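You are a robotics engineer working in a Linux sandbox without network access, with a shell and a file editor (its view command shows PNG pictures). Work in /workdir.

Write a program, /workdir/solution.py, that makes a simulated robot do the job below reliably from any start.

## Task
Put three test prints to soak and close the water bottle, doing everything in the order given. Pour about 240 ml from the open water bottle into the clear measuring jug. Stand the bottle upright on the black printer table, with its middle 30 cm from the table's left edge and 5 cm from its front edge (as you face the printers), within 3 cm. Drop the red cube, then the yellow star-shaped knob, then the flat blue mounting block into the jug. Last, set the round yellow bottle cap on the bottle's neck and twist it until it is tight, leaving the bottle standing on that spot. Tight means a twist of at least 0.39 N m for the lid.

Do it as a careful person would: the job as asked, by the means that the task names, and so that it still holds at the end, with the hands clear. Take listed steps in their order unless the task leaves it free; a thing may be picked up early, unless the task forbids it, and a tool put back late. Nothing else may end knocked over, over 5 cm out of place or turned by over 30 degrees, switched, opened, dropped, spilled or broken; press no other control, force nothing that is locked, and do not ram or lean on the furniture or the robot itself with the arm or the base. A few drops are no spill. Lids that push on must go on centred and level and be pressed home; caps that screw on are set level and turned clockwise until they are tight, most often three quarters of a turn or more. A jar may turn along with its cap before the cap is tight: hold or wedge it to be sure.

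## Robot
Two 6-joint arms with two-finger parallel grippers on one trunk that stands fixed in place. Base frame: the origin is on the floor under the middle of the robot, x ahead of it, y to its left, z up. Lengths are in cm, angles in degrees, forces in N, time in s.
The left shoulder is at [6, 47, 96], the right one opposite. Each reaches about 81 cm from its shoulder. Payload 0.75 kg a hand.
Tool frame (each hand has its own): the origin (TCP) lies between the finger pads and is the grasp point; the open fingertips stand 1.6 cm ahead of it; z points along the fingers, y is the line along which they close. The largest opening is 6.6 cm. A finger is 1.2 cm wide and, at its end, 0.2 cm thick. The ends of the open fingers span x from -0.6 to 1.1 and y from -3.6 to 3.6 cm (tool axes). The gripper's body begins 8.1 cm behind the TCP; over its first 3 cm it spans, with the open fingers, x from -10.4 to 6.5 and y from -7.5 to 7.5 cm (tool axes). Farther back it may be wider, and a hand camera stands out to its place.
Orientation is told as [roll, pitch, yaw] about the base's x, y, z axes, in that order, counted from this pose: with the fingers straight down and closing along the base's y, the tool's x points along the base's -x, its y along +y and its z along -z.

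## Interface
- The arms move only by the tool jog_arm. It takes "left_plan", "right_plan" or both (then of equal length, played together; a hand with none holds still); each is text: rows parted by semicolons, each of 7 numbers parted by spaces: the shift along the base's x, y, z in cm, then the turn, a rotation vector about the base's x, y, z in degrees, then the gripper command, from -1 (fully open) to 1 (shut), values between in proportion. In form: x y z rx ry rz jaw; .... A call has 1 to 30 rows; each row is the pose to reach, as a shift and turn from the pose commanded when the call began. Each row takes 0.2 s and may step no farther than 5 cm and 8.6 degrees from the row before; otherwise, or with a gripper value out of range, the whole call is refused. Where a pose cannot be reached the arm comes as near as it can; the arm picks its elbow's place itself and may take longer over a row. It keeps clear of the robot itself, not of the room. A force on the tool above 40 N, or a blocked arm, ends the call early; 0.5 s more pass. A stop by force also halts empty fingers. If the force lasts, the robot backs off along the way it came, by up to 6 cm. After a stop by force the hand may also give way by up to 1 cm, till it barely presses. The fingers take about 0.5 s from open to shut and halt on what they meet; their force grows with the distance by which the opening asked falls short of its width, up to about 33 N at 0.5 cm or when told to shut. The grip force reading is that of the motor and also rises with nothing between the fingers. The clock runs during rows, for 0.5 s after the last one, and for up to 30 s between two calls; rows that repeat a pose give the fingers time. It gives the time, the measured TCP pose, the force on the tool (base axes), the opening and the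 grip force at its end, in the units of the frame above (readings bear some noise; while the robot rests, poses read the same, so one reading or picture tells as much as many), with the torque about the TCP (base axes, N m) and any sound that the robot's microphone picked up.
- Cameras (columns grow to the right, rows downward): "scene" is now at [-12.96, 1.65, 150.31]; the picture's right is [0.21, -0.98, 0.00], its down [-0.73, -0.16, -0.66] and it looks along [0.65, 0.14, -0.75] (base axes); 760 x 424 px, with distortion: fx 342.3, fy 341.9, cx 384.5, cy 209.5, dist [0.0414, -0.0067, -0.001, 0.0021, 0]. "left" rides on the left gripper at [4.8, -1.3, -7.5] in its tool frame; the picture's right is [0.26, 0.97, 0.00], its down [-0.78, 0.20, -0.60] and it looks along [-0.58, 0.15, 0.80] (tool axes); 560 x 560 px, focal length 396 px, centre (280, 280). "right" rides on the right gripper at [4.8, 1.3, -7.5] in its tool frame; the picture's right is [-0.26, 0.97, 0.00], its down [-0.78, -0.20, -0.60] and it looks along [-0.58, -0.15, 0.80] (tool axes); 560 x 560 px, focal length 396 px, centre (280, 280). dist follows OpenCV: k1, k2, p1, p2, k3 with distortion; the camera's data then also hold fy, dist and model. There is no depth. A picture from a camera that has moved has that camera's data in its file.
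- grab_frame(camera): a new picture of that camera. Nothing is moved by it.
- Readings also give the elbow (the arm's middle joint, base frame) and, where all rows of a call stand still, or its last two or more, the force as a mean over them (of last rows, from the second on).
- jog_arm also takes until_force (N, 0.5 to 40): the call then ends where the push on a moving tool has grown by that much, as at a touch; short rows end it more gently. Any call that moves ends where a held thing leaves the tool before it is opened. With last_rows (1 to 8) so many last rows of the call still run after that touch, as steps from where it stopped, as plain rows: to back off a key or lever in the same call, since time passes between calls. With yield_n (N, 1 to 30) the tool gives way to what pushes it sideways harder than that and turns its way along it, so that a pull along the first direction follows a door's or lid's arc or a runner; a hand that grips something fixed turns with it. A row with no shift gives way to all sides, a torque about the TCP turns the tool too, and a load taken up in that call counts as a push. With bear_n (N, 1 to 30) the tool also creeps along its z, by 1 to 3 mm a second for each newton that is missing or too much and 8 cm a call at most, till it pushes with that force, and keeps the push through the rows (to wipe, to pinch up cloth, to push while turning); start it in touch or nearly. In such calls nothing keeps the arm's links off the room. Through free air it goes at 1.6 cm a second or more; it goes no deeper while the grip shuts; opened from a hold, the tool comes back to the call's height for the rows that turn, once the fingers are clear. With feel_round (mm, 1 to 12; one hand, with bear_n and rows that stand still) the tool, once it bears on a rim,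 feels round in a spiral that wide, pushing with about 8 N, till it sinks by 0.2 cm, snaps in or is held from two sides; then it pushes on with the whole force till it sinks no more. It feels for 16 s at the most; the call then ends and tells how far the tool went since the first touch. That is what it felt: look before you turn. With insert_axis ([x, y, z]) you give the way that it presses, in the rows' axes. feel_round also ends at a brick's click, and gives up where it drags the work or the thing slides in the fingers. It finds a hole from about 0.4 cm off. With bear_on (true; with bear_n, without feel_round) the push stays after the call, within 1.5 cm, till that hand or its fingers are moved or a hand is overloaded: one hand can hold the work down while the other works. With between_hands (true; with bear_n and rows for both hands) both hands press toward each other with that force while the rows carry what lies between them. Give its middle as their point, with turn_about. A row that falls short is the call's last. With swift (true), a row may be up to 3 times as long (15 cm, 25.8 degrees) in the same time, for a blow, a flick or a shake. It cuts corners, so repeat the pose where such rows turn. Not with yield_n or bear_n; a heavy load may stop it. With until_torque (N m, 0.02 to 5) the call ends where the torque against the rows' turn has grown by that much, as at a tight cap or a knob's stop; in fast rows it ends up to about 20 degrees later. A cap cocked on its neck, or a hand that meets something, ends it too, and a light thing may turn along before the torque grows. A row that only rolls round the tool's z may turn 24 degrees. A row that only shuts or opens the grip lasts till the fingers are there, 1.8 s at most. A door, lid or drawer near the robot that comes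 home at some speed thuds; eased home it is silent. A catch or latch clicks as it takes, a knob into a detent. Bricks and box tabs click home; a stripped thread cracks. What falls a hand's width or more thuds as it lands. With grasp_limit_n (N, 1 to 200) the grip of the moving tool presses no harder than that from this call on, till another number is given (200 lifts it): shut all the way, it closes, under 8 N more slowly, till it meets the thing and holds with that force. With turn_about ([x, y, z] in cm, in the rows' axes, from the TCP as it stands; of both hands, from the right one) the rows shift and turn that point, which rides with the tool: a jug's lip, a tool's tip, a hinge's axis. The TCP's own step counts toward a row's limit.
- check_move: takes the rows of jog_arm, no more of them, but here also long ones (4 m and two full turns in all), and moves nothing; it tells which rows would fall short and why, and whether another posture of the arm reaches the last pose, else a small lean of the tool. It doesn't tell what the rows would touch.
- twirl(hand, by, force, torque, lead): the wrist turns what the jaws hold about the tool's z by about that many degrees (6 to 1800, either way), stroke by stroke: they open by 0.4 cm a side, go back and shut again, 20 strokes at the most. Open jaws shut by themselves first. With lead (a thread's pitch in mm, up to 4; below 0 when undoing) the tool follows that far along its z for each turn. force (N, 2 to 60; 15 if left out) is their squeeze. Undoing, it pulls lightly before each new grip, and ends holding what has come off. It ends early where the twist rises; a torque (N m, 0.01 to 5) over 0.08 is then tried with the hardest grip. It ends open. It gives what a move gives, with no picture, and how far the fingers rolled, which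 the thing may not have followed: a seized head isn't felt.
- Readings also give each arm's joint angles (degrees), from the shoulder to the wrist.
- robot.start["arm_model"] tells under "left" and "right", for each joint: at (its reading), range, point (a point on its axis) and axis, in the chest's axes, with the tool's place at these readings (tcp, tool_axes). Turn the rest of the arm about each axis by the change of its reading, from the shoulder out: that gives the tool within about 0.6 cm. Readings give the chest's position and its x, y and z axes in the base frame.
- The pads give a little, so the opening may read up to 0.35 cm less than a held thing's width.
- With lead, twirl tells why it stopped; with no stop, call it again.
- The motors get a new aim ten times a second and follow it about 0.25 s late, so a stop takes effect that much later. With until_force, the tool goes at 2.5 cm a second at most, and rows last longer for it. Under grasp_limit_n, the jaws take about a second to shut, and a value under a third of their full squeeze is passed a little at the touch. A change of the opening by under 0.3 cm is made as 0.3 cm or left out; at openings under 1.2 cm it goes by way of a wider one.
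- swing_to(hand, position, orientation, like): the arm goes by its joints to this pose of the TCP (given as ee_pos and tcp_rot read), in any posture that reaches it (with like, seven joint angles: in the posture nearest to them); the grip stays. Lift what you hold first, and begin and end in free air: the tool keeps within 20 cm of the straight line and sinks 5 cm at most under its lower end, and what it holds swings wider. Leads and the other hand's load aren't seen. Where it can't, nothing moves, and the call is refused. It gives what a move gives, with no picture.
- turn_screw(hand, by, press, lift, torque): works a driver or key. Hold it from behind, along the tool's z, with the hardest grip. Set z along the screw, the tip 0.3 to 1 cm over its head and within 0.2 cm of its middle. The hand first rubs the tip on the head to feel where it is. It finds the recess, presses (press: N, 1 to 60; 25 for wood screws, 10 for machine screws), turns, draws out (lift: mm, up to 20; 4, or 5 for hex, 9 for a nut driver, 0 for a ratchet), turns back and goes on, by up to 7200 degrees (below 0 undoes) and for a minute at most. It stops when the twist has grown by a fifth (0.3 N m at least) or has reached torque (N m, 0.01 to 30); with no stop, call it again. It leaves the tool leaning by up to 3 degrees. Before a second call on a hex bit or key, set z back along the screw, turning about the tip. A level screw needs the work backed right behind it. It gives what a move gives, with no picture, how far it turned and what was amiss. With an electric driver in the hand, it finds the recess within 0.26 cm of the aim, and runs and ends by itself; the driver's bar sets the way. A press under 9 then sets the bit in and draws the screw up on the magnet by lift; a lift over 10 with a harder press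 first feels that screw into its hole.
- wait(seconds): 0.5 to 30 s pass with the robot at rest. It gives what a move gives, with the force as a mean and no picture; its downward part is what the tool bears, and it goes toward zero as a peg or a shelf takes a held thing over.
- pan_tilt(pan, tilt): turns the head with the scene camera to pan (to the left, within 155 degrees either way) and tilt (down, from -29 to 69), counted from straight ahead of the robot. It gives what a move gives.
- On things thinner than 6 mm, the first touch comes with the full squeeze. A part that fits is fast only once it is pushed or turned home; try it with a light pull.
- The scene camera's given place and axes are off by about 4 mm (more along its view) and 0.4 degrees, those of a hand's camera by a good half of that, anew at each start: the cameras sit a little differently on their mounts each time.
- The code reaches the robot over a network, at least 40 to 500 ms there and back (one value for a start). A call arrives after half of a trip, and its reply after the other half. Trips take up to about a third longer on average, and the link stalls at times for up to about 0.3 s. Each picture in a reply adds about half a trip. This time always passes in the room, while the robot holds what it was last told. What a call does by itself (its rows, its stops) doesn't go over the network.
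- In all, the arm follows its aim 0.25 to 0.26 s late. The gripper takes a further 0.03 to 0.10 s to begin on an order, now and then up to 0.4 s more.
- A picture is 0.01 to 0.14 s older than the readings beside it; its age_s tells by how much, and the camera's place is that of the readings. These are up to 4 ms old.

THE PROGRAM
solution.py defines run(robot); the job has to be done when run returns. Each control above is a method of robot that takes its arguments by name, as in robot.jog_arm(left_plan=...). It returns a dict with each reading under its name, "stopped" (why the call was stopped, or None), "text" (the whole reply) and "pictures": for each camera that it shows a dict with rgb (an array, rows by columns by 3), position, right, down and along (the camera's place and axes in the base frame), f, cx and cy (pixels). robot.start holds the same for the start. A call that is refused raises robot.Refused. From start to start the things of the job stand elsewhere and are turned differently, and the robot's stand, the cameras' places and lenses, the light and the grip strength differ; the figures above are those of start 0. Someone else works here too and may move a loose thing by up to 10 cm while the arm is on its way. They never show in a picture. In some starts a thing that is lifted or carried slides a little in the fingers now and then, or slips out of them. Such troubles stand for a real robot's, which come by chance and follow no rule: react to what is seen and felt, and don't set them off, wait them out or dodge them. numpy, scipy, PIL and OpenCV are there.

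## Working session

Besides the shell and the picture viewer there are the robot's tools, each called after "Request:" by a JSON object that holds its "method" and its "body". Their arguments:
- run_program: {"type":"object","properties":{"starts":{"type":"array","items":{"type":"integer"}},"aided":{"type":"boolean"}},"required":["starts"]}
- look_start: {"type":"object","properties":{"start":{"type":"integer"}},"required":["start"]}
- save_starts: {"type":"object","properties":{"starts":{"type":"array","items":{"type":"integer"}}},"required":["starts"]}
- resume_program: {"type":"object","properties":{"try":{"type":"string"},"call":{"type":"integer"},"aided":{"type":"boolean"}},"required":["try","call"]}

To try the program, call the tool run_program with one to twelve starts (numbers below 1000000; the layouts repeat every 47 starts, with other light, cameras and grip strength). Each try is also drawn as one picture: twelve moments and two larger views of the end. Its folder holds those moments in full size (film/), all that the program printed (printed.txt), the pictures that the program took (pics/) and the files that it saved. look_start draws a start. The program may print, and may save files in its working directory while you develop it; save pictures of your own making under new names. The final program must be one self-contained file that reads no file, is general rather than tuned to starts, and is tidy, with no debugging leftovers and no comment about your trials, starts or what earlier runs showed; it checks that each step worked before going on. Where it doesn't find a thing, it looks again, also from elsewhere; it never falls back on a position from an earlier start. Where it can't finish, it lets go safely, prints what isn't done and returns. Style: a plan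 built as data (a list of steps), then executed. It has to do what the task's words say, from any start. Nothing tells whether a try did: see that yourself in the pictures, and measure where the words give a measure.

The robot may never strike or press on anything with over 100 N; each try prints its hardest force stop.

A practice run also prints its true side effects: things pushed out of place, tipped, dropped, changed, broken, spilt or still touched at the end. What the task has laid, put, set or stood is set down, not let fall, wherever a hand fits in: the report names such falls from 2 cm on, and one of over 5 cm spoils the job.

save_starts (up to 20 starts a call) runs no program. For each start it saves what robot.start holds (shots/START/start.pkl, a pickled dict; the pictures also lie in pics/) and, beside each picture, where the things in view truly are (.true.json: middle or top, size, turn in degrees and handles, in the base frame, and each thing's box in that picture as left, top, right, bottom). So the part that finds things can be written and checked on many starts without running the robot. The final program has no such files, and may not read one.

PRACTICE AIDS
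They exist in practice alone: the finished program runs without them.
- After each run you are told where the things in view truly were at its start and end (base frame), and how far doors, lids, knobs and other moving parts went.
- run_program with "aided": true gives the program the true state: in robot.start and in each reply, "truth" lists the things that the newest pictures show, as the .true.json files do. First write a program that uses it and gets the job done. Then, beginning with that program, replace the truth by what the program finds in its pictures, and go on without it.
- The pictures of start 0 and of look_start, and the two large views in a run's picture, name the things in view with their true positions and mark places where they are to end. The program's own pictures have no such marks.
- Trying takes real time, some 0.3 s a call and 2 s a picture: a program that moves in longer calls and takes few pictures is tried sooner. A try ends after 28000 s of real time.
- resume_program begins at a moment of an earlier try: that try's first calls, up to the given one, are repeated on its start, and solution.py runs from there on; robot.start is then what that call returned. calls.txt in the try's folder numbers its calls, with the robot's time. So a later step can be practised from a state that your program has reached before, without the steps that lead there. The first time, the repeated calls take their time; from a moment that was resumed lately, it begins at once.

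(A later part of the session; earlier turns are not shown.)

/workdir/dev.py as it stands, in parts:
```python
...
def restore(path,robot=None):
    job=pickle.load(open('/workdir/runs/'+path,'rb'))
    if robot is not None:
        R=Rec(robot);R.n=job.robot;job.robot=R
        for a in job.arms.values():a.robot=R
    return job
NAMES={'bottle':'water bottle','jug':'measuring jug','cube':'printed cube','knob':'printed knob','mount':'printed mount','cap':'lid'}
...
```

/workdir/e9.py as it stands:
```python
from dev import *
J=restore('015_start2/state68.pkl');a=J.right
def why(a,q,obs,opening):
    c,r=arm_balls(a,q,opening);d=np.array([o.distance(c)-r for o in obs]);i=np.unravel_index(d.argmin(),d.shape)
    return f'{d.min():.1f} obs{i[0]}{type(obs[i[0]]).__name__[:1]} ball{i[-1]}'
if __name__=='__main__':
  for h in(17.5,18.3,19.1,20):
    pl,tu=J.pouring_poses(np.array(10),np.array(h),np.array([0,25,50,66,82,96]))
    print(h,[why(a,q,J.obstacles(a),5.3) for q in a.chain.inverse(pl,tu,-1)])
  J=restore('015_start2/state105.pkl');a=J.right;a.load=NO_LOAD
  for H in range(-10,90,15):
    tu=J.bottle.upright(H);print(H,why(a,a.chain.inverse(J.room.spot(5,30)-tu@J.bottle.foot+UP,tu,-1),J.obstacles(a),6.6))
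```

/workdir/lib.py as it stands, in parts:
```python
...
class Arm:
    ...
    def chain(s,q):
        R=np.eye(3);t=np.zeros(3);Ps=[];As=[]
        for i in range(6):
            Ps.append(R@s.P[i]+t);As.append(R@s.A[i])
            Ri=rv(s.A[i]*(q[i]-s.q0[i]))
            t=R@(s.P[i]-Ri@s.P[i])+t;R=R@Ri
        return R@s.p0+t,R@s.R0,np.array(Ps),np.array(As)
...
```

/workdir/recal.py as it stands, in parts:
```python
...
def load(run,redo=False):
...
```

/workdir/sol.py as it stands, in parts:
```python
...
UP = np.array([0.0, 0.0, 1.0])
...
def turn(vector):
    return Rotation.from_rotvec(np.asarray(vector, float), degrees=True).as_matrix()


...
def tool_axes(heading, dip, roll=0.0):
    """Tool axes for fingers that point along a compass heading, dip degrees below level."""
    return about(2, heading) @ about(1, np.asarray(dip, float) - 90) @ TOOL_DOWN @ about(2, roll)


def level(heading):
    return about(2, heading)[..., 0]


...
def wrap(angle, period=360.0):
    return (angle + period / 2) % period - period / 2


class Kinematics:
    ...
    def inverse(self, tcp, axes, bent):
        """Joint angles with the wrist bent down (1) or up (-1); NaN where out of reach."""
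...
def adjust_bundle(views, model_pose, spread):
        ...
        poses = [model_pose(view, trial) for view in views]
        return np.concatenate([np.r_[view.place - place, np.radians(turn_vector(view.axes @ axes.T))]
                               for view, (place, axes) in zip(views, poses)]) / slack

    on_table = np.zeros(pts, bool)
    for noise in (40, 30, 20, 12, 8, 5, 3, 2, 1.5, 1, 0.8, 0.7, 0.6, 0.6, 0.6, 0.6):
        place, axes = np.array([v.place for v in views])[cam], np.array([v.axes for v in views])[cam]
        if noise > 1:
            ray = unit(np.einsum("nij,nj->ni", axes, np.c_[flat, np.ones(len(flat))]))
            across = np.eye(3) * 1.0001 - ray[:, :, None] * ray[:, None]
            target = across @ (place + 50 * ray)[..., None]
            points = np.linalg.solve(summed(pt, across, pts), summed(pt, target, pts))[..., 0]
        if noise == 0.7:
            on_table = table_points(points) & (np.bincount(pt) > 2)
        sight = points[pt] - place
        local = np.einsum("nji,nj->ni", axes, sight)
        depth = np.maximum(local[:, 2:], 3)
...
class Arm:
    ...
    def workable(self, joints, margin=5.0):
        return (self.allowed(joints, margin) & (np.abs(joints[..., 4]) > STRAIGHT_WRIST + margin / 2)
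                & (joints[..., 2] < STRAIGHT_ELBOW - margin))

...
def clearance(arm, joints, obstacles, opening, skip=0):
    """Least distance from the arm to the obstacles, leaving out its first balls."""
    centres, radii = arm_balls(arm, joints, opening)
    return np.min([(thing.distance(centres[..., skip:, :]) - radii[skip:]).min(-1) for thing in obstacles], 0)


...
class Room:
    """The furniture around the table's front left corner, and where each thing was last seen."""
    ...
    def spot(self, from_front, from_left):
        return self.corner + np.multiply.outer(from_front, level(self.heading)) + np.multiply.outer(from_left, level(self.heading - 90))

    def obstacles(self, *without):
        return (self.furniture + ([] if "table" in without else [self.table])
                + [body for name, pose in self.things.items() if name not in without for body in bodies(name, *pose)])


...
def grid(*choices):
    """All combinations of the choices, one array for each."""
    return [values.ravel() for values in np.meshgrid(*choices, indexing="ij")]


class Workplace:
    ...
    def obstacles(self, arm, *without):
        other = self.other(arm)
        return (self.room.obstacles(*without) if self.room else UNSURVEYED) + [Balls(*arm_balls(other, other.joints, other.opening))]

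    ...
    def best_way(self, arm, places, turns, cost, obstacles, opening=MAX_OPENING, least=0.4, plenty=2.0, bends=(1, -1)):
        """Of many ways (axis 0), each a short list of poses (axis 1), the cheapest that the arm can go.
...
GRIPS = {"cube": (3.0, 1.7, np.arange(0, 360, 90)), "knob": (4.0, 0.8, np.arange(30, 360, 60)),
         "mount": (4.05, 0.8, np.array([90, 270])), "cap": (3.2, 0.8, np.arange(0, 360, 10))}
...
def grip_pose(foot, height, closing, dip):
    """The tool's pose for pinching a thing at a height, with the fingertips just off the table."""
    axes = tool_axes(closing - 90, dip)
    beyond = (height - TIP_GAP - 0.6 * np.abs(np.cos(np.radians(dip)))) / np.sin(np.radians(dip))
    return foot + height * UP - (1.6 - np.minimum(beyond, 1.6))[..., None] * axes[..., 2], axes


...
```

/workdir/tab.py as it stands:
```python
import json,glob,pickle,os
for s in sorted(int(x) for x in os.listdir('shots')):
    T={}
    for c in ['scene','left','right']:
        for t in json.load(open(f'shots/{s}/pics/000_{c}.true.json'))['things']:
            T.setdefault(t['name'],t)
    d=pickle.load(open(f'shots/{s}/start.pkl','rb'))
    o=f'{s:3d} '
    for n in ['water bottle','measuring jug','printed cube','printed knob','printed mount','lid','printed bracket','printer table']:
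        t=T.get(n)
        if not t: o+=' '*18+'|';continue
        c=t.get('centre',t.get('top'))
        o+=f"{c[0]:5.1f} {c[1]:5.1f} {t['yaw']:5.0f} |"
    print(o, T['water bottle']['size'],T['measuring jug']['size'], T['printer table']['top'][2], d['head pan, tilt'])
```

```bash
cd /workdir && cat > e11.py <<'P'
from e9 import *
for st in('015_start2/state117.pkl','015_start0/state115.pkl','015_start0/state55.pkl'):
  J=restore(st);J.__class__=Picking;a=J.right
  if '55' not in st:
    for n in('cube','knob','mount'):del J.room.things[n]
  J.left.read=J.left.chain.inverse(np.array(PARKED['left'][:3]),tool_axes(*PARKED['left'][3:]),1)
  foot=J.room.things['cap'][0];obs=J.obstacles(a,'cap','table')
  for op in(4.6,):
    print(st,op,np.arange(35,95,10))
    for h in range(-180,180,15):
        o=f'{h:4d}'
        for dip in range(35,95,10):
            best=-9
            for roll in(0,1):
                tcp,ax=grip_pose(foot,.8,np.array(h+90+180*roll),np.array(180-dip if roll else dip))
                for b in(1,-1):
                    q=a.chain.inverse(np.array([tcp-6*ax[:,2],tcp-3*ax[:,2],tcp,tcp+4*UP]),ax,b)
                    if a.workable(q,7).all():best=max(best,clearance(a,q,obs,op).min())
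            o+=f' {best:5.1f}' if best>0 else '     .'
        if any(c.isdigit() for c in o[4:]):print(o)
P
python3 e11.py; python3 tab.py | head -60
```

```text
015_start2/state117.pkl 4.6 [35 45 55 65 75 85]
 -60     .     .     .   0.8     .     .
 -45     .   1.6   1.2   0.5     .     .
 -30     .   0.2   1.1   0.2     .     .
 -15     .     .   0.8     .     .     .
   0     .     .   0.4     .     .     .
015_start0/state115.pkl 4.6 [35 45 55 65 75 85]
 -30     .   0.2   0.2   0.0     .     .
 -15     .     .   0.7     .     .     .
   0     .     .   0.3     .     .     .
015_start0/state55.pkl 4.6 [35 45 55 65 75 85]
 -30     .   0.2   0.2   0.3     .     .
 -15     .     .   1.7   0.1     .     .
   0     .     .   2.2     .     .     .
  15     .     .   2.3   0.0   0.2     .
  30     .   0.4   2.4   1.2     .     .
  45     .     .     .   1.5     .     .
  60   1.5     .     .   0.4     .     .
  75   2.0   1.9     .   1.0   0.1     .
  90   1.6   1.5   1.1   0.3     .     .
 105   0.8   0.5     .     .     .     .
  0  40.0  -2.0   -90 | 37.3  12.2    34 | 36.0   2.5   -90 | 43.6 -10.3   -49 | 44.0 -18.0   -90 | 33.0  -4.0   -90 | 35.1 -18.8     2 | 40.0   3.0   -90 | [6.4, 6.4, 21.3] [17.3, 12.0, 14.5] 76.0 [12.0, 48.6]
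  1  42.6  -1.2    82 | 37.9  13.1  -151 | 33.5   1.5   159 | 42.8 -10.5    17 | 44.0 -18.0   -90 | 33.0  -4.0   -90 | 35.1 -18.8     2 | 40.0   3.0   -90 | [6.4, 6.4, 21.3] [17.3, 12.0, 14.5] 76.0 [18.7, 58.3]
  2  43.4  -3.1   163 | 37.0  14.5    -7 | 32.6   3.4    98 | 44.0 -11.0   -90 | 44.0 -18.0   -90 | 33.0  -4.0   -90 | 35.1 -18.8     2 | 40.0   3.0   -90 | [6.4, 6.4, 21.3] [17.3, 12.0, 14.5] 76.0 [-15.9, 48.4]
  3  44.3  -6.3   -82 | 37.4   9.1    19 | 33.7  -3.5   -49 | 43.4 -14.9   157 | 44.0 -23.0   -90 | 33.0  -9.0   -90 | 35.1 -23.8     2 | 40.0  -2.0   -90 | [6.4, 6.4, 21.3] [17.3, 12.0, 14.5] 76.0 [-8.2, 43.3]
  4  39.1   1.2     7 | 32.6  20.4   170 | 33.0  10.4  -123 | 39.0  -6.0   -90 | 39.0 -13.0   -90 | 28.0   1.0   -90 | 30.1 -13.8     2 | 35.0   8.0   -90 | [6.4, 6.4, 21.3] [17.3, 12.0, 14.5] 76.0 [4.0, 50.9]
  5  40.0  -2.0   -90 | 37.2  12.3   -34 | 32.4   2.1  -149 | 44.0 -11.0   -90 | 44.0 -18.0   -90 | 33.0  -4.0   -90 | 35.1 -18.8     2 | 40.0   3.0   -90 | [6.4, 6.4, 21.3] [17.3, 12.0, 14.5] 76.0 [4.2, 53.3]
  6  43.5  -8.6  -179 | 37.3   9.5   -14 | 32.0  -3.0  -149 | 43.4 -16.5   170 | 44.0 -23.0   -90 | 33.0  -9.0   -90 | 35.1 -23.8     2 | 40.0  -2.0   -90 | [6.4, 6.4, 21.3] [17.3, 12.0, 14.5] 76.0 [-6.4, 57.9]
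  7  40.0  -7.0   -90 | 37.3  10.0    15 | 34.0  -3.1     2 | 44.0 -16.0   -90 | 44.0 -23.0   -90 | 33.0  -9.0   -90 | 35.1 -23.8     2 | 40.0  -2.0   -90 | [6.4, 6.4, 21.3] [17.3, 12.0, 14.5] 76.0 [18.5, 53.8]
  8  42.7  -2.2   125 | 37.5  13.1  -138 | 33.5   2.4   -64 | 43.1 -10.4  -178 | 44.0 -16.7    98 | 33.0  -4.0   -90 | 35.1 -18.8     2 | 40.0   3.0   -90 | [6.4, 6.4, 21.3] [17.3, 12.0, 14.5] 76.0 [8.5, 43.8]
  9  36.9   5.1   150 | 32.2  18.1    48 | 26.8   8.0  -135 | 39.7  -5.1  -113 | 39.0 -13.0   -90 | 28.0   1.0   -90 | 30.1 -13.8     2 | 35.0   8.0   -90 | [6.4, 6.4, 21.3] [17.3, 12.0, 14.5] 76.0 [-3.3, 47.7]
 10  37.8  -6.6   176 | 32.0   8.4   -31 | 31.0  -2.5   -90 | 38.4 -15.4    72 | 39.0 -23.0   -90 | 28.0  -9.0   -90 | 30.1 -23.8     2 | 35.0  -2.0   -90 | [6.4, 6.4, 21.3] [17.3, 12.0, 14.5] 76.0 [1.4, 49.3]
 11  35.0   3.0   -90 | 33.4  19.6   165 | 31.0   7.5   -90 | 37.8  -5.4   -52 | 39.0 -13.0   -90 | 28.0   1.0   -90 | 30.1 -13.8     2 | 35.0   8.0   -90 | [6.4, 6.4, 21.3] [17.3, 12.0, 14.5] 76.0 [18.0, 51.2]
 12  41.2   5.5   130 | 36.9  19.1   146 | 32.0   7.3    75 | 44.0  -6.0   -90 | 44.0 -13.0   -90 | 33.0   1.0   -90 | 35.1 -13.8     2 | 40.0   8.0   -90 | [6.4, 6.4, 21.3] [17.3, 12.0, 14.5] 76.0 [14.6, 59.8]
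 13  49.6   1.3   -87 | 41.2  12.5     4 | 41.0   2.5   -90 | 49.8 -10.0    28 | 49.0 -18.0   -90 | 38.0  -4.0   -90 | 40.1 -18.8     2 | 45.0   3.0   -90 | [6.4, 6.4, 21.3] [17.3, 12.0, 14.5] 76.0 [13.5, 40.5]
 14  42.3   0.2    51 | 37.6  12.9   138 | 33.9   2.3  -173 | 45.8 -10.7    80 | 44.0 -18.0   -90 | 33.0  -4.0   -90 | 35.1 -18.8     2 | 40.0   3.0   -90 | [6.4, 6.4, 21.3] [17.3, 12.0, 14.5] 76.0 [-15.8, 46.1]
 15  44.2  -1.3   -12 | 35.9  13.8  -175 | 33.2   2.3    10 | 44.0 -11.0   -90 | 44.0 -18.0   -90 | 33.0  -4.0   -90 | 35.1 -18.8     2 | 40.0   3.0   -90 | [6.4, 6.4, 21.3] [17.3, 12.0, 14.5] 76.0 [-11.1, 52.5]
 16  40.0  -2.0   -90 | 36.4  13.4  -158 | 32.8   2.1  -176 | 42.5  -9.2    91 | 43.0 -16.0    81 | 33.0  -4.0   -90 | 35.1 -18.8     2 | 40.0   3.0   -90 | [6.4, 6.4, 21.3] [17.3, 12.0, 14.5] 76.0 [-15.4, 58.2]
 17  48.9   8.4   165 | 42.4  19.2    12 | 37.8   9.6   -29 | 49.0  -6.0   -90 | 49.0 -13.0   -90 | 38.0   1.0   -90 | 40.1 -13.8     2 | 45.0   8.0   -90 | [6.4, 6.4, 21.3] [17.3, 12.0, 14.5] 76.0 [14.4, 52.9]
 18  43.6   7.0   -74 | 37.1  17.1    55 | 32.5   7.6    53 | 44.9  -6.0   -26 | 44.0 -13.0   -90 | 33.0   1.0   -90 | 35.1 -13.8     2 | 40.0   8.0   -90 | [6.4, 6.4, 21.3] [17.3, 12.0, 14.5] 76.0 [10.1, 48.8]
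 19  43.2  -0.6   -93 | 37.2  13.2   154 | 32.2   2.7     3 | 44.0 -11.0   -90 | 44.0 -18.0   -90 | 33.0  -4.0   -90 | 35.1 -18.8     2 | 40.0   3.0   -90 | [6.4, 6.4, 21.3] [17.3, 12.0, 14.5] 76.0 [12.7, 45.6]
 20  45.0   3.0   -90 | 41.5  19.3    15 | 41.0   7.5   -90 | 48.0  -4.7    56 | 49.0 -13.0   -90 | 38.0   1.0   -90 | 40.1 -13.8     2 | 45.0   8.0   -90 | [6.4, 6.4, 21.3] [17.3, 12.0, 14.5] 76.0 [-2.3, 49.3]
 21  43.0   3.3    72 | 39.3  21.1     3 | 39.4  11.1   -18 | 44.5  -5.0   -22 | 44.0 -13.0   -90 | 33.0   1.0   -90 | 35.1 -13.8     2 | 40.0   8.0   -90 | [6.4, 6.4, 21.3] [17.3, 12.0, 14.5] 76.0 [17.1, 42.5]
 22  44.1   7.3  -175 | 34.0  18.9    91 | 32.0   7.6  -146 | 43.8  -4.5   164 | 44.0 -13.0   -90 | 33.0   1.0   -90 | 35.1 -13.8     2 | 40.0   8.0   -90 | [6.4, 6.4, 21.3] [17.3, 12.0, 14.5] 76.0 [-0.1, 55.4]
 23  41.2  -0.7    29 | 39.7  14.6    93 | 32.5   1.7  -101 | 45.2 -10.2   -94 | 44.0 -18.0   -90 | 33.0  -4.0   -90 | 35.1 -18.8     2 | 40.0   3.0   -90 | [6.4, 6.4, 21.3] [17.3, 12.0, 14.5] 76.0 [0.3, 45.3]
 24  40.0  -7.0   -90 | 36.6   7.4    13 | 36.0  -2.5   -90 | 43.3 -16.2  -102 | 44.0 -23.0   -90 | 33.0  -9.0   -90 | 35.1 -23.8     2 | 40.0  -2.0   -90 | [6.4, 6.4, 21.3] [17.3, 12.0, 14.5] 76.0 [10.5, 62.7]
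 25  38.6   6.4   -97 | 32.6  19.9   166 | 28.2   8.7   -67 | 38.3  -3.1   144 | 39.0 -13.0   -90 | 28.0   1.0   -90 | 30.1 -13.8     2 | 35.0   8.0   -90 | [6.4, 6.4, 21.3] [17.3, 12.0, 14.5] 76.0 [2.9, 57.2]
 26  48.4  -2.4    93 | 41.7  12.5    57 | 38.1   1.8   101 | 49.0 -11.0   -90 | 49.0 -18.0   -90 | 38.0  -4.0   -90 | 40.1 -18.8     2 | 45.0   3.0   -90 | [6.4, 6.4, 21.3] [17.3, 12.0, 14.5] 76.0 [9.3, 53.8]
 27  38.2   4.3    49 | 32.1  20.3  -170 | 28.1   6.0  -144 | 39.8  -4.5  -101 | 39.0 -13.0   -90 | 28.0   1.0   -90 | 30.1 -13.8     2 | 35.0   8.0   -90 | [6.4, 6.4, 21.3] [17.3, 12.0, 14.5] 76.0 [21.7, 50.2]
 28  38.8  -1.4    99 | 33.4  14.0   171 | 27.3   1.5  -157 | 40.1 -10.1   172 | 39.0 -18.0   -90 | 28.0  -4.0   -90 | 30.1 -18.8     2 | 35.0   3.0   -90 | [6.4, 6.4, 21.3] [17.3, 12.0, 14.5] 76.0 [0.9, 53.3]
 29  40.6  -3.6    92 | 38.7  14.2    92 | 32.4   3.8   -42 | 44.8 -11.2   165 | 44.0 -18.0   -90 | 33.0  -4.0   -90 | 35.1 -18.8     2 | 40.0   3.0   -90 | [6.4, 6.4, 21.3] [17.3, 12.0, 14.5] 76.0 [6.1, 45.1]
 30  38.9  -2.5    95 | 33.3  13.2   130 | 29.0   2.1   136 | 40.2 -11.1   -60 | 39.0 -18.0   -90 | 28.0  -4.0   -90 | 30.1 -18.8     2 | 35.0   3.0   -90 | [6.4, 6.4, 21.3] [17.3, 12.0, 14.5] 76.0 [-16.2, 52.3]
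 31  38.9  -7.0    90 | 32.2   8.7   148 | 29.0  -4.1   105 | 36.5 -15.3    91 | 39.0 -23.0   -90 | 28.0  -9.0   -90 | 30.1 -23.8     2 | 35.0  -2.0   -90 | [6.4, 6.4, 21.3] [17.3, 12.0, 14.5] 76.0 [-10.4, 58.4]
 32  38.3  -3.3   108 | 32.8   7.6   165 | 29.7  -0.1  -103 | 40.6 -16.0     0 | 39.0 -23.0   -90 | 28.0  -9.0   -90 | 30.1 -23.8     2 | 35.0  -2.0   -90 | [6.4, 6.4, 21.3] [17.3, 12.0, 14.5] 76.0 [-10.9, 58.1]
 33  43.5  -2.3   158 | 36.0  10.9  -108 | 43.7   5.6    -2 | 44.0 -11.0   -90 | 44.0 -18.0   -90 | 33.0  -4.0   -90 | 35.1 -18.8     2 | 40.0   3.0   -90 | [6.4, 6.4, 21.3] [17.3, 12.0, 14.5] 76.0 [-17.5, 49.8]
 34  43.5  -0.4   -72 | 36.8  11.3    43 | 32.1   3.2  -143 | 45.6 -10.6   -93 | 44.0 -18.0   -90 | 33.0  -4.0   -90 | 35.1 -18.8     2 | 40.0   3.0   -90 | [6.4, 6.4, 21.3] [17.3, 12.0, 14.5] 76.0 [11.9, 60.8]
 35  43.4  -1.9  -129 | 40.5  14.2    86 | 32.0   3.2   -76 | 44.0 -11.0   -90 | 44.0 -18.0   -90 | 33.0  -4.0   -90 | 35.1 -18.8     2 | 40.0   3.0   -90 | [6.4, 6.4, 21.3] [17.3, 12.0, 14.5] 76.0 [23.7, 59.2]
 36  38.0   5.1   177 | 32.3  17.5    33 | 31.4   5.8    98 | 40.1  -5.2   -11 | 39.0 -13.0   -90 | 28.0   1.0   -90 | 30.1 -13.8     2 | 35.0   8.0   -90 | [6.4, 6.4, 21.3] [17.3, 12.0, 14.5] 76.0 [4.0, 46.7]
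 37  44.0  -2.8    -2 | 35.8  13.4    93 | 36.3   3.8   -80 | 44.0 -11.0   -90 | 44.0 -18.0   -90 | 33.0  -4.0   -90 | 35.1 -18.8     2 | 40.0   3.0   -90 | [6.4, 6.4, 21.3] [17.3, 12.0, 14.5] 76.0 [-11.9, 53.7]
 38  43.2   5.5  -129 | 36.3  18.4   -15 | 33.1   8.0  -109 | 44.0  -6.0   -90 | 44.0 -13.0   -90 | 33.0   1.0   -90 | 35.1 -13.8     2 | 40.0   8.0   -90 | [6.4, 6.4, 21.3] [17.3, 12.0, 14.5] 76.0 [-12.4, 50.5]
 39  40.0  -2.0   -90 | 38.7  14.4   -90 | 32.8   2.4   110 | 42.1  -9.9   103 | 44.0 -18.0   -90 | 33.0  -4.0   -90 | 35.1 -18.8     2 | 40.0   3.0   -90 | [6.4, 6.4, 21.3] [17.3, 12.0, 14.5] 76.0 [15.9, 49.9]
 40  45.8   4.7  -146 | 39.1  18.3    88 | 37.2   6.4    48 | 47.9  -5.3    97 | 49.3 -12.4   169 | 38.0   1.0   -90 | 40.1 -13.8     2 | 45.0   8.0   -90 | [6.4, 6.4, 21.3] [17.3, 12.0, 14.5] 76.0 [-1.9, 57.6]
 41  42.9  -3.1   179 | 34.6   9.3   -95 | 35.1  -1.6   -16 | 44.0 -16.0   -90 | 44.0 -23.0   -90 | 33.0  -9.0   -90 | 35.1 -23.8     2 | 40.0  -2.0   -90 | [6.4, 6.4, 21.3] [17.3, 12.0, 14.5] 76.0 [-8.7, 43.7]
 42  35.0   3.0   -90 | 31.7  18.0    53 | 27.9   6.7   -18 | 37.1  -5.4    68 | 39.0 -13.0   -90 | 28.0   1.0   -90 | 30.1 -13.8     2 | 35.0   8.0   -90 | [6.4, 6.4, 21.3] [17.3, 12.0, 14.5] 76.0 [-4.6, 56.2]
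 43  40.0   3.0   -90 | 36.1  18.6   110 | 33.3   5.8   -92 | 43.2  -4.6    37 | 43.5 -11.8   178 | 33.0   1.0   -90 | 35.1 -13.8     2 | 40.0   8.0   -90 | [6.4, 6.4, 21.3] [17.3, 12.0, 14.5] 76.0 [6.1, 60.9]
 44  44.0   1.5     5 | 34.8  12.1    99 | 34.7   2.1   120 | 45.3 -10.8  -100 | 44.0 -18.0   -90 | 33.0  -4.0   -90 | 35.1 -18.8     2 | 40.0   3.0   -90 | [6.4, 6.4, 21.3] [17.3, 12.0, 14.5] 76.0 [17.3, 53.0]
 45  40.0  -7.0   -90 | 36.4   9.0    21 | 35.3  -0.6  -108 | 42.6 -14.1    92 | 44.0 -23.0   -90 | 33.0  -9.0   -90 | 35.1 -23.8     2 | 40.0  -2.0   -90 | [6.4, 6.4, 21.3] [17.3, 12.0, 14.5] 76.0 [-13.5, 62.2]
 46  40.0  -7.0   -90 | 37.6   8.6   -33 | 36.0  -2.5   -90 | 45.2 -14.7   -42 | 44.0 -23.0   -90 | 33.0  -9.0   -90 | 35.1 -23.8     2 | 40.0  -2.0   -90 | [6.4, 6.4, 21.3] [17.3, 12.0, 14.5] 76.0 [-22.2, 58.6]
 47  40.0  -2.0   -90 | 37.3  12.2    34 | 36.0   2.5   -90 | 43.6 -10.3   -49 | 44.0 -18.0   -90 | 33.0  -4.0   -90 | 35.1 -18.8     2 | 40.0   3.0   -90 | [6.4, 6.4, 21.3] [17.3, 12.0, 14.5] 76.0 [-17.6, 54.0]
 48  42.6  -1.2    82 | 37.9  13.1  -151 | 33.5   1.5   159 | 42.8 -10.5    17 | 44.0 -18.0   -90 | 33.0  -4.0   -90 | 35.1 -18.8     2 | 40.0   3.0   -90 | [6.4, 6.4, 21.3] [17.3, 12.0, 14.5] 76.0 [22.4, 56.0]
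 49  43.4  -3.1   163 | 37.0  14.5    -7 | 32.6   3.4    98 | 44.0 -11.0   -90 | 44.0 -18.0   -90 | 33.0  -4.0   -90 | 35.1 -18.8     2 | 40.0   3.0   -90 | [6.4, 6.4, 21.3] [17.3, 12.0, 14.5] 76.0 [-9.5, 53.9]
 50  44.3  -6.3   -82 | 37.4   9.1    19 | 33.7  -3.5   -49 | 43.4 -14.9   157 | 44.0 -23.0   -90 | 33.0  -9.0   -90 | 35.1 -23.8     2 | 40.0  -2.0   -90 | [6.4, 6.4, 21.3] [17.3, 12.0, 14.5] 76.0 [-1.1, 56.4]
 94  40.0  -2.0   -90 | 37.3  12.2    34 | 36.0   2.5   -90 | 43.6 -10.3   -49 | 44.0 -18.0   -90 | 33.0  -4.0   -90 | 35.1 -18.8     2 | 40.0   3.0   -90 | [6.4, 6.4, 21.3] [17.3, 12.0, 14.5] 76.0 [18.3, 47.9]
 95  42.6  -1.2    82 | 37.9  13.1  -151 | 33.5   1.5   159 | 42.8 -10.5    17 | 44.0 -18.0   -90 | 33.0  -4.0   -90 | 35.1 -18.8     2 | 40.0   3.0   -90 | [6.4, 6.4, 21.3] [17.3, 12.0, 14.5] 76.0 [4.5, 56.3]
141  40.0  -2.0   -90 | 37.3  12.2    34 | 36.0   2.5   -90 | 43.6 -10.3   -49 | 44.0 -18.0   -90 | 33.0  -4.0   -90 | 35.1 -18.8     2 | 40.0   3.0   -90 | [6.4, 6.4, 21.3] [17.3, 12.0, 14.5] 76.0 [-7.2, 55.1]
```

```bash
cd /workdir && cat tab.py; python3 - <<'P'
import json,glob
t=json.load(open(glob.glob('/workdir/shots/0/**/*scene.true.json',recursive=True)[0]))
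for x in (t if isinstance(t,list) else t['things']):print({k:v for k,v in x.items() if k!='box'})
P
```

```text
import json,glob,pickle,os
for s in sorted(int(x) for x in os.listdir('shots')):
    T={}
    for c in ['scene','left','right']:
        for t in json.load(open(f'shots/{s}/pics/000_{c}.true.json'))['things']:
            T.setdefault(t['name'],t)
    d=pickle.load(open(f'shots/{s}/start.pkl','rb'))
    o=f'{s:3d} '
    for n in ['water bottle','measuring jug','printed cube','printed knob','printed mount','lid','printed bracket','printer table']:
        t=T.get(n)
        if not t: o+=' '*18+'|';continue
        c=t.get('centre',t.get('top'))
        o+=f"{c[0]:5.1f} {c[1]:5.1f} {t['yaw']:5.0f} |"
    print(o, T['water bottle']['size'],T['measuring jug']['size'], T['printer table']['top'][2], d['head pan, tilt'])
{'name': 'water bottle', 'centre': [40.0, -2.0, 86.6], 'size': [6.4, 6.4, 21.3], 'yaw': -90.0, 'tilt': 0, 'foot_top_z': [76.0, 97.3]}
{'name': 'measuring jug', 'centre': [37.3, 12.2, 83.2], 'size': [17.3, 12.0, 14.5], 'yaw': 34.0, 'tilt': 0, 'foot_top_z': [76.0, 90.5], 'handles': [[43.9, 16.7, 84.0]]}
{'name': 'printer table', 'top': [40.0, 3.0, 76.0], 'size': [28.0, 16.0], 'yaw': -90.0}
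{'name': 'printed cube', 'centre': [36.0, 2.5, 77.5], 'size': [3.0, 3.0, 3.0], 'yaw': -90.0, 'tilt': 0, 'foot_top_z': [76.0, 79.0]}
{'name': 'printed knob', 'centre': [43.6, -10.3, 77.3], 'size': [4.8, 4.3, 2.6], 'yaw': -49.0, 'tilt': 0, 'foot_top_z': [76.0, 78.6]}
{'name': 'printed mount', 'centre': [44.0, -18.0, 77.0], 'size': [5.0, 4.0, 2.0], 'yaw': -90.0, 'tilt': 0, 'foot_top_z': [76.0, 78.0]}
{'name': 'lid', 'centre': [33.0, -4.0, 76.6], 'size': [3.2, 3.2, 1.3], 'yaw': -90.0, 'tilt': 0, 'foot_top_z': [76.0, 77.3]}
{'name': 'belt tension knob', 'centre': [48.7, 1.0, 81.6], 'handles': [[48.5, 1.0, 81.6]], 'moves': 'turns', 'axis': [1.0, 0.0, 0.0], 'pivot': [49.6, 1.0, 81.6], 'now': 150.0, 'shut_open': [0.0, 180.0]}
{'name': 'printed bracket', 'centre': [35.1, -18.8, 77.0], 'size': [7.2, 4.5, 2.0], 'yaw': 2.0, 'tilt': 0, 'foot_top_z': [76.0, 78.0]}
{'name': 'data cable', 'centre': [51.8, 2.2, 78.5], 'corners': [[58.6, -3.3, 79.2], [51.6, 7.0, 81.3], [48.5, 4.2, 76.4], [58.6, -3.3, 79.2]], 'top_z': 81.9}
{'name': 'blue mount brass insert', 'centre': [44.0, -18.0, 78.3], 'moves': 'slides', 'axis': [0.0, 0.0, -1.0], 'now': -0.0, 'shut_open': [0.0, 0.6]}
{'name': 'printed fan cover', 'centre': [39.3, -26.3, 77.3], 'size': [9.6, 7.4, 2.7], 'yaw': -85.0, 'tilt': 0, 'foot_top_z': [76.0, 78.7]}
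{'name': 'filament scrap', 'centre': [52.8, -2.0, 76.3], 'size': [1.8, 0.8, 0.6], 'yaw': -20.0, 'tilt': 0, 'foot_top_z': [76.0, 76.6]}
{'name': 'filament scrap', 'centre': [47.7, -19.1, 76.2], 'size': [1.2, 0.6, 0.5], 'yaw': -70.0, 'tilt': 0, 'foot_top_z': [76.0, 76.5]}
```

```bash
cd /workdir && cat > lay.py <<'P'
from dev import *
import json
def layout(s,cls=None):
    T={}
    for c in['scene','left','right']:
        for t in json.load(open(f'/workdir/shots/{s}/pics/000_{c}.true.json'))['things']:T.setdefault(t['name'],t)
    J=restore('015_start2/state55.pkl');J.__class__=cls or sol.Picking
    J.room=Room(np.array(T['printer table']['top'])-[10,-17,0],0.)
    for n,m in NAMES.items():
        c=np.array(T[m]['centre'],float);c[2]=76
        if n=='jug':c-=1.45*level(T[m]['yaw'])
        J.room.things[n]=c,T[m]['yaw']
    return J
P
cat > e12.py <<'P'
from lay import *
def best(J,a,name,extra=1.6):
    w,h,cl=GRIPS[name];foot,hd=J.room.things[name]
    c,d=grid(hd+cl,np.arange(30,151,5));tcp,ax=grip_pose(foot,h,c,d)
    pl=tcp[:,None]+np.array([4.5,2,0])[:,None]*UP;tu=np.repeat(ax[:,None],3,1);obs=J.obstacles(a,name,'table');op=min(6.6,w+extra)
    way=J.best_way(a,pl,tu,np.abs(d-90)/10,obs,op,least=-1,plenty=2)
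    if not way:return '     -      '
    return f'{clearance(a,way[1],obs,op).min():4.1f} {wrap(c[way[0]]-90+180*(d[way[0]]>90)):4.0f} {min(d[way[0]],180-d[way[0]]):2.0f}'
print('   capE R | capE L | cube R | cube L| knob R | knob L | mount R | cap R | cap R off')
for s in range(47):
    J=layout(s);o=[best(J,J.right,'cap'),best(J,J.left,'cap')];J.room.things['bottle']=J.room.spot(5,30),0
    o+=[best(J,J.right,'cube'),best(J,J.left,'cube')];del J.room.things['cube']
    o+=[best(J,J.right,'knob'),best(J,J.left,'knob')];del J.room.things['knob']
    o+=[best(J,J.right,'mount')];del J.room.things['mount']
    o+=[best(J,J.right,'cap')];J.room.things['bottle']=J.room.spot(5,31),0;o+=[best(J,J.right,'cap')]
    print(f'{s:2d}',' | '.join(o))
P
time python3 e12.py
```

```text
   capE R | capE L | cube R | cube L| knob R | knob L | mount R | cap R | cap R off
 0  2.3   10 55 |  2.2    0 55 | -1.0   90 80 | -1.0   90 80 |  0.1  131 85 |      -       |  2.6   90 85 |  0.9  -20 55 |  1.8  -20 40
 1  2.2   70 75 |  1.4   40 80 | -0.0  -21 90 |  0.1  159 85 | -0.3  137 75 |      -       |  2.6   90 85 |  1.3  -40 60 |  1.7  -20 55
 2  2.0   40 80 |  1.9  -40 80 |  2.3    8 55 |  2.3    8 55 |  1.4   90 40 |      -       |  2.6   90 85 |  1.8  -50 55 |  2.1  -30 55
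 3  2.2   60 85 |  1.1  -80 65 |  0.5  131 80 |  0.5   41 85 |  1.0   97 35 |      -       |  2.6   90 85 |  1.8  -40 45 |  2.1  -30 55
 4  2.0   50 85 |  2.2   40 85 | -0.2   57 55 |  0.8   57 55 |  1.4   90 40 | -0.7  -90 60 |  2.6   90 85 |  0.0  -30 60 |  0.9  -70 70
 5  2.2   50 35 |  1.0   20 55 |  0.9   31 65 |  0.9   31 65 |  1.4   90 40 |      -       |  2.6   90 85 |  1.4  -40 55 |  2.1  -30 55
 6  2.0   60 75 |  1.8  -70 70 |  1.2 -149 90 |  1.2 -149 90 | -0.3  110 80 |      -       |  2.6   90 85 |  2.1  -50 55 |  2.3  -60 60
 7  2.2   60 40 |  0.2  -40 70 |  1.0    2 60 |  1.0    2 60 |  1.4   90 40 |      -       |  2.6   90 85 |  1.9  -50 55 |  2.3  -50 60
 8  2.0   40 75 |  1.7   30 70 |  0.8   26 45 |  0.8   26 45 | -0.1  122 80 |      -       |  2.4   98 75 |  0.9  -20 55 |  1.8  -20 50
 9  2.1   80 75 |  2.2   70 75 | -0.5   45 55 | -0.1  135 60 | -0.2  127 85 |      -       |  2.6   90 85 |  0.0  -30 60 |  0.3  -10 70
10  2.2   70 75 |  1.0  -30 70 |  0.5    0 40 |  0.5    0 40 | -0.1  132 85 |      -       |  2.6   90 85 |  0.9  -70 55 |  1.0  -60 65
11  1.3   90 40 |  1.0   60 65 |  1.7    0 60 |  1.7    0 60 | -0.2  128 80 | -0.7 -112 70 |  2.6   90 85 |  0.0  -30 60 |  0.9  -70 70
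12  2.0   90 70 |  2.0   40 70 |  0.4   75 65 |  1.9  -15 55 |  1.4   90 40 | -0.7  -90 60 |  2.6   90 85 |  1.3  -30 50 |  1.7  -20 55
13  2.2 -150 90 |  2.0  -70 85 | -0.7    0 30 | -0.7    0 30 |  0.9   88 30 |      -       |  2.6   90 85 |  1.3  -30 55 |  1.7  -20 55
14  2.0   40 75 |  1.7   40 80 |  1.2    7 55 |  1.2    7 55 |  0.4   20 90 |      -       |  2.6   90 85 |  1.4  -40 55 |  2.1  -30 55
15  2.1   60 85 |  2.1   60 85 |  1.4   10 70 |  1.4   10 70 |  1.4   90 40 |      -       |  2.6   90 85 |  1.9  -50 55 |  2.1  -30 55
16  2.2   40 40 |  1.2   20 55 |  1.1    4 40 |  1.1    4 40 |  0.1   91 30 | -0.9  -89 60 |  2.4   81 70 |  1.9  -50 55 |  2.1  -30 55
17  2.1   70 85 |  3.1 -140 90 |  0.6   61 55 |  1.2   61 65 |  1.4   90 40 |      -       |  2.6   90 85 |  0.9  -20 55 |  1.5  -10 55
18  2.2   80 85 |  2.1   60 85 | -0.7   53 60 | -0.7   53 60 |  0.4   34 90 |      -       |  2.6   90 85 |  0.7  -20 55 |  1.5  -10 55
19  2.3   70 80 |  1.9   60 85 |  2.0    3 60 |  2.0    3 60 |  1.4   90 40 |      -       |  2.6   90 85 |  1.4  -40 55 |  2.1  -30 55
20  2.6   10 60 |  2.8   20 60 |      -       |  0.5    0 35 | -0.4  116 75 |      -       |  2.6   90 85 |  0.9  -20 55 |  1.5  -10 55
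21  2.0  -30 80 |  2.2   60 80 |      -       |  0.0   72 60 |  0.1   38 90 | -0.7  -82 60 |  2.6   90 85 |  1.3  -30 50 |  1.7  -20 55
22  2.0  -60 90 |  2.3 -110 90 |  1.0   34 45 |  1.0   34 45 | -0.4   44 90 |      -       |  2.6   90 85 |  0.9  -20 55 |  1.5  -10 55
23  2.4   80 65 |  1.1   30 70 |  1.1  -11 75 |  1.1  -11 75 |  0.3  -34 90 |      -       |  2.6   90 85 |  2.1  -50 55 |  2.1  -30 55
24  2.3   20 55 |  2.0  -10 50 | -1.0   90 80 |      -       |  0.5   78 40 |      -       |  2.6   90 85 |  1.4  -30 40 |  1.7  -20 55
25  2.4   80 85 |  2.1 -120 90 |  1.2   23 80 |  1.2   23 80 | -0.3  144 85 | -0.3  -96 70 |  2.6   90 85 |  0.0  -30 60 |  0.9  -70 70
26  2.1   70 75 |  0.8  -60 75 |  0.6   11 45 |  0.6   11 45 |  1.4   90 40 |      -       |  2.6   90 85 |  0.9  -20 50 |  1.5  -10 55
27  2.3   70 80 |  2.3   70 80 |  1.2  -54 85 |  0.9 -144 80 |  0.7   79 35 |      -       |  2.6   90 85 |  0.0  -30 60 |  0.9  -70 70
28  2.0   70 80 |  2.0   70 80 |  1.2  113 90 |  0.9 -157 85 |  0.0   -8 90 |      -       |  2.6   90 85 |  1.4  -70 60 |  1.9  -70 65
29  2.3   10 55 |  2.0    0 45 |  1.4   48 70 |  1.4   48 70 | -0.2   45 90 |      -       |  2.6   90 85 |  1.7  -50 55 |  2.1  -30 55
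30  2.2   60 80 |  1.8   40 85 | -0.0   46 80 | -0.0   46 80 |  0.2    0 90 |      -       |  2.6   90 85 |  1.0  -70 65 |  1.1  -70 65
31  2.1   60 80 |  0.6  -80 70 |  0.4   15 55 |  0.1   15 80 | -0.1   91 30 |      -       |  2.6   90 85 |  1.0  -70 65 |  1.6  -70 65
32  2.3  170 90 |  2.4  -40 75 | -0.3  -13 45 | -0.3  -13 45 |  0.4    0 90 |      -       |  2.6   90 85 |  1.0  -70 65 |  1.2  -70 65
33  2.0   30 75 |  2.0    0 55 |      -       |      -       |  1.4   90 40 |      -       |  2.6   90 85 |  1.0  -20 40 |  1.5  -10 45
34  2.1   40 75 |  2.2   60 85 |  0.5   37 40 |  0.1   37 50 |  0.4   27 90 |      -       |  2.6   90 85 |  0.9  -20 40 |  1.5  -10 50
35  2.0   40 80 |  1.9  -40 80 |  1.9   14 75 |  1.9   14 75 |  1.4   90 40 |      -       |  2.6   90 85 |  2.1  -50 55 |  2.1  -30 55
36  2.7   80 75 |  2.7   70 80 | -0.1    8 40 | -0.1    8 40 | -0.0   49 90 |      -       |  2.6   90 85 |  0.0  -30 60 |  0.3  -10 70
37  2.6   40 80 |  2.2    0 75 |      -       |      -       |  1.4   90 40 |      -       |  2.6   90 85 |  1.3  -30 50 |  1.7  -20 55
38  2.3   80 80 |  2.1   60 85 |  0.3   71 60 |  0.3   71 60 |  1.4   90 40 | -0.7  -90 60 |  2.6   90 85 |  1.3  -30 50 |  1.7  -20 55
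39  2.2   40 40 |  1.4   20 55 |  1.5   20 70 |  1.5   20 70 |  0.7  103 35 |      -       |  2.6   90 85 |  2.1  -50 55 |  2.1  -30 55
40  2.3   80 65 |  1.4   50 70 | -0.8   48 70 | -0.8   48 70 |  1.3   97 35 |      -       |  1.9  -11 90 |  0.6  -10 55 |  1.5  -10 55
41  2.5   30 85 |  2.0  -10 65 | -0.2  164 75 |      -       |  1.4   90 40 |      -       |  2.6   90 85 |  1.4  -30 40 |  1.8  -20 50
42  1.3   90 40 |  1.0   60 65 | -0.9   72 60 | -0.6   72 65 | -0.4  128 75 | -0.5 -112 70 |  2.6   90 85 |  0.0  -30 60 |  0.3  -10 70
43  2.0   60 30 |  1.2   50 65 |  0.2   -2 65 |  0.2   -2 65 |  0.9   97 35 |      -       |  1.4  178 85 |  1.3  -30 50 |  1.7  -20 55
44  2.3   90 80 |  2.1   30 80 |  0.0   30 30 | -0.3   30 55 |  1.4   80 35 |      -       |  2.6   90 85 |  0.9  -20 55 |  1.8  -20 40
45  2.2  -10 55 |  2.1  -20 55 | -0.9   72 60 |      -       |  0.2   92 30 |      -       |  2.6   90 85 |  1.4  -40 55 |  2.1  -30 55
46  2.3   20 55 |  2.0  -10 50 |  1.1    0 40 |  1.1    0 40 |  0.9   78 40 |      -       |  2.6   90 85 |  1.9  -50 55 |  2.2  -50 60
real	0m32.836s
user	0m31.858s
sys	0m0.488s
```

```bash
cd /workdir && cat > e13.py <<'P'
from lay import *
from e9 import why
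class Beyond:
    def __init__(s,t,n):s.t,s.n=t,n
    def distance(s,p):
        d=s.t.distance(p);d[...,:s.n]=99;return d
def best(J,a,name,mode):
    foot,hd=J.room.things[name]
    if name=='cube':
        k,off,d,lean=grid(np.arange(0,360,90),[-20,-10,0,10,20],np.arange(15,166,7.5),[-15,-7.5,0,7.5,15]);c=hd+k+off;op=5.0;h=1.9;cost=np.abs(off)/5+np.abs(lean)/3
    elif mode=='boss':
        c,d,lean=grid(np.arange(0,360,10),np.arange(15,166,7.5),[-15,0,15]);op=3.4;h=2.0;cost=np.abs(lean)/3
    else:
        c,d,lean=grid(np.arange(0,360,10),np.arange(15,166,7.5),[0]);op=6.2 if name=='knob' else 4.6;h=.85;cost=0*c
    tcp,ax=grip_pose(foot+(1.2*UP if mode=='boss' else 0),h-(1.15 if mode=='boss' else 0),c,d);ctr=foot+h*UP
    R=turn(level(c-90)*lean[:,None]);tcp=ctr+np.einsum('nij,nj->ni',R,tcp-ctr)+UP*np.abs(np.sin(np.radians(lean)))[:,None]*(1.5 if name=='cube' else 0);ax=R@ax
    pl=tcp[:,None]+np.array([4.5,2,0])[:,None]*UP;tu=np.repeat(ax[:,None],3,1);obs=J.obstacles(a,name,'table')+[Beyond(J.room.table,22)]
    way=J.best_way(a,pl,tu,cost+np.abs(d-90)/20,obs,op,least=-1,plenty=2)
    if not way:return '     -      '
    i=way[0];return f'{why(a,way[1],obs,op):18s} {wrap(c[i]-90+180*(d[i]>90)):4.0f} {min(d[i],180-d[i]):2.0f} {lean[i]:3.0f}'
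if __name__=='__main__':
 for s in [0,1,3,4,6,9,11,13,18,20,21,22,24,25,30,31,32,33,36,37,40,41,42,44,45]:
    J=layout(s);J.room.things['bottle']=J.room.spot(5,30),0
    o=[best(J,J.right,'cube',''),best(J,J.left,'cube','')];del J.room.things['cube']
    o+=[best(J,J.right,'knob',''),best(J,J.right,'knob','boss')];del J.room.things['knob'],J.room.things['mount']
    o+=[best(J,J.right,'cap','')]
    print(f'{s:2d}',' | '.join(o))
P
time python3 e13.py
```

```text
 0 0.2 obs10R ball15    20 30   0 | 0.2 obs10R ball15    20 30   0 | 0.6 obs9R ball9      90 45   0 | 1.7 obs9R ball9      90 45   0 | 1.0 obs9R ball0     -20 38   0
 1 0.9 obs9R ball31    149 90  -8 | 1.1 obs11B ball32    59 82   8 | 0.5 obs1B ball10    100 45   0 | 1.4 obs9R ball19     90 45   0 | 1.3 obs9R ball0     -30 45   0
 3 1.6 obs16R ball5     31 45 -15 | 1.1 obs9R ball26     41 68  15 | 0.1 obs9R ball26    130 82   0 | 1.8 obs9R ball9      80 45 -15 | 1.7 obs9R ball0     -40 45   0
 4 1.9 obs10R ball32    47 52   8 | 1.9 obs10R ball32    47 52   8 | 1.0 obs1B ball8      90 45   0 | 2.0 obs17B ball34    90 45   0 | 0.0 obs0B ball32    -30 60   0
 6 1.8 obs9R ball33    121 90 -15 | 1.5 obs16R ball13    31 75   8 | 1.4 obs9R ball17     90 45   0 | 2.1 obs9R ball19     90 52   0 | 2.0 obs10R ball22   -50 52   0
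 9 0.8 obs12B ball34   115 75 -15 | -0.2 obs12B ball33  135 60   0 | 0.4 obs1B ball22     40 90   0 | 1.2 obs1B ball21     90 45   0 | 0.0 obs0B ball32    -30 60   0
11 1.6 obs10R ball26     0 60   0 | 1.6 obs10R ball26     0 60   0 | 0.5 obs1B ball10    100 45   0 | 1.3 obs9R ball19     90 45   0 | 0.0 obs0B ball32    -30 60   0
13 0.7 obs10R ball7     20 30   0 | 0.7 obs10R ball7     20 30   0 | 0.5 obs9R ball9      80 45   0 | 1.7 obs9R ball27     70 45 -15 | 1.3 obs9R ball0     -30 52   0
18 1.6 obs10R ball11    43 38 -15 | 1.6 obs10R ball11    43 38 -15 | 1.1 obs14R ball32    80 45   0 | 2.0 obs17B ball34    80 45   0 | 1.0 obs9R ball0     -20 38   0
20 1.6 obs9R ball31     20 38   8 | 1.6 obs9R ball31     20 38   8 | -0.0 obs9R ball19   100 60   0 | 1.6 obs1B ball26    110 45  15 | 1.0 obs9R ball0     -20 45   0
21 1.7 obs10R ball34    52 45  -8 | 1.7 obs9R ball38     52 60   8 | 0.3 obs14R ball32    80 45   0 | 1.3 obs1B ball10     90 45   0 | 1.3 obs9R ball0     -30 52   0
22 1.3 obs16R ball7     34 38  -8 | 1.3 obs16R ball7     34 38  -8 | 0.3 obs9R ball9      90 45   0 | 1.3 obs1B ball31     90 45   0 | 1.0 obs9R ball0     -20 38   0
24 0.5 obs10R ball7     20 30   0 | 0.2 obs10R ball19    20 45   0 | 1.1 obs9R ball17     90 45   0 | 2.0 obs17B ball34    90 45   0 | 1.4 obs9R ball0     -30 38   0
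25 2.0 obs10R ball22   113 82 -15 | 2.0 obs10R ball22   113 82 -15 | 0.1 obs1B ball22   -120 82   0 | 0.3 obs9R ball27    130 75   0 | 0.0 obs0B ball32    -30 60   0
30 0.6 obs10R ball32    46 75   8 | 1.0 obs10R ball33    56 75   8 | 1.1 obs1B ball6      80 45   0 | 2.0 obs14R ball32    80 45   0 | 0.5 obs9R ball33    -70 68   0
31 0.8 obs16R ball3     15 60  -8 | 0.8 obs16R ball3     15 60  -8 | 0.1 obs9R ball1     110 45   0 | 0.9 obs9R ball17    100 45   0 | 1.0 obs10R ball22   -70 60   0
32 1.0 obs0B ball22     67 60  15 | 1.0 obs0B ball22     67 60  15 | 0.5 obs2B ball21    -20 90   0 | 1.7 obs1B ball8      80 45   0 | 0.6 obs10R ball22   -70 60   0
33      -       |      -       | 1.0 obs1B ball8      90 45   0 | 2.0 obs17B ball34    90 45   0 | 1.0 obs9R ball0     -20 38   0
36 -0.0 obs12B ball21    8 38   0 | -0.0 obs12B ball21    8 38   0 | 0.3 obs9R ball33     30 90   0 | 1.5 obs9R ball27     80 45   0 | 0.0 obs0B ball32    -30 60   0
37 -0.4 obs10R ball13   30 38   0 | -0.8 obs10R ball17   20 38   0 | 1.0 obs1B ball8      90 45   0 | 2.0 obs17B ball34    90 45   0 | 1.3 obs9R ball0     -30 45   0
40 1.6 obs16R ball13    38 52  15 | 1.6 obs16R ball13    38 52  15 | 0.5 obs13B ball32    90 38   0 | 1.4 obs9R ball19     90 45   0 | 1.0 obs9R ball0     -20 45   0
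41 -0.2 obs10R ball22  164 75   0 | -0.6 obs11B ball23  154 82   0 | 1.0 obs1B ball8      90 45   0 | 2.0 obs17B ball34    90 45   0 | 1.4 obs9R ball0     -30 38   0
42 0.0 obs0B ball22     72 68  15 | 0.3 obs9R ball34     72 68   8 | 0.4 obs9R ball15    100 45   0 | 1.4 obs14R ball32   100 45   0 | 0.0 obs0B ball32    -30 60   0
44 -0.1 obs9R ball31    30 52   0 | -0.1 obs9R ball31    30 52   0 | 0.9 obs1B ball6      80 45   0 | 1.8 obs14R ball33    80 45   0 | 1.0 obs9R ball0     -20 38   0
45 0.7 obs10R ball32    52 52  15 | -0.1 obs10R ball32   52 60   8 | -0.0 obs1B ball31   100 45   0 | 0.8 obs9R ball19    100 52   0 | 1.4 obs9R ball0     -30 38   0
real	0m39.276s
user	0m37.945s
sys	0m0.385s
```

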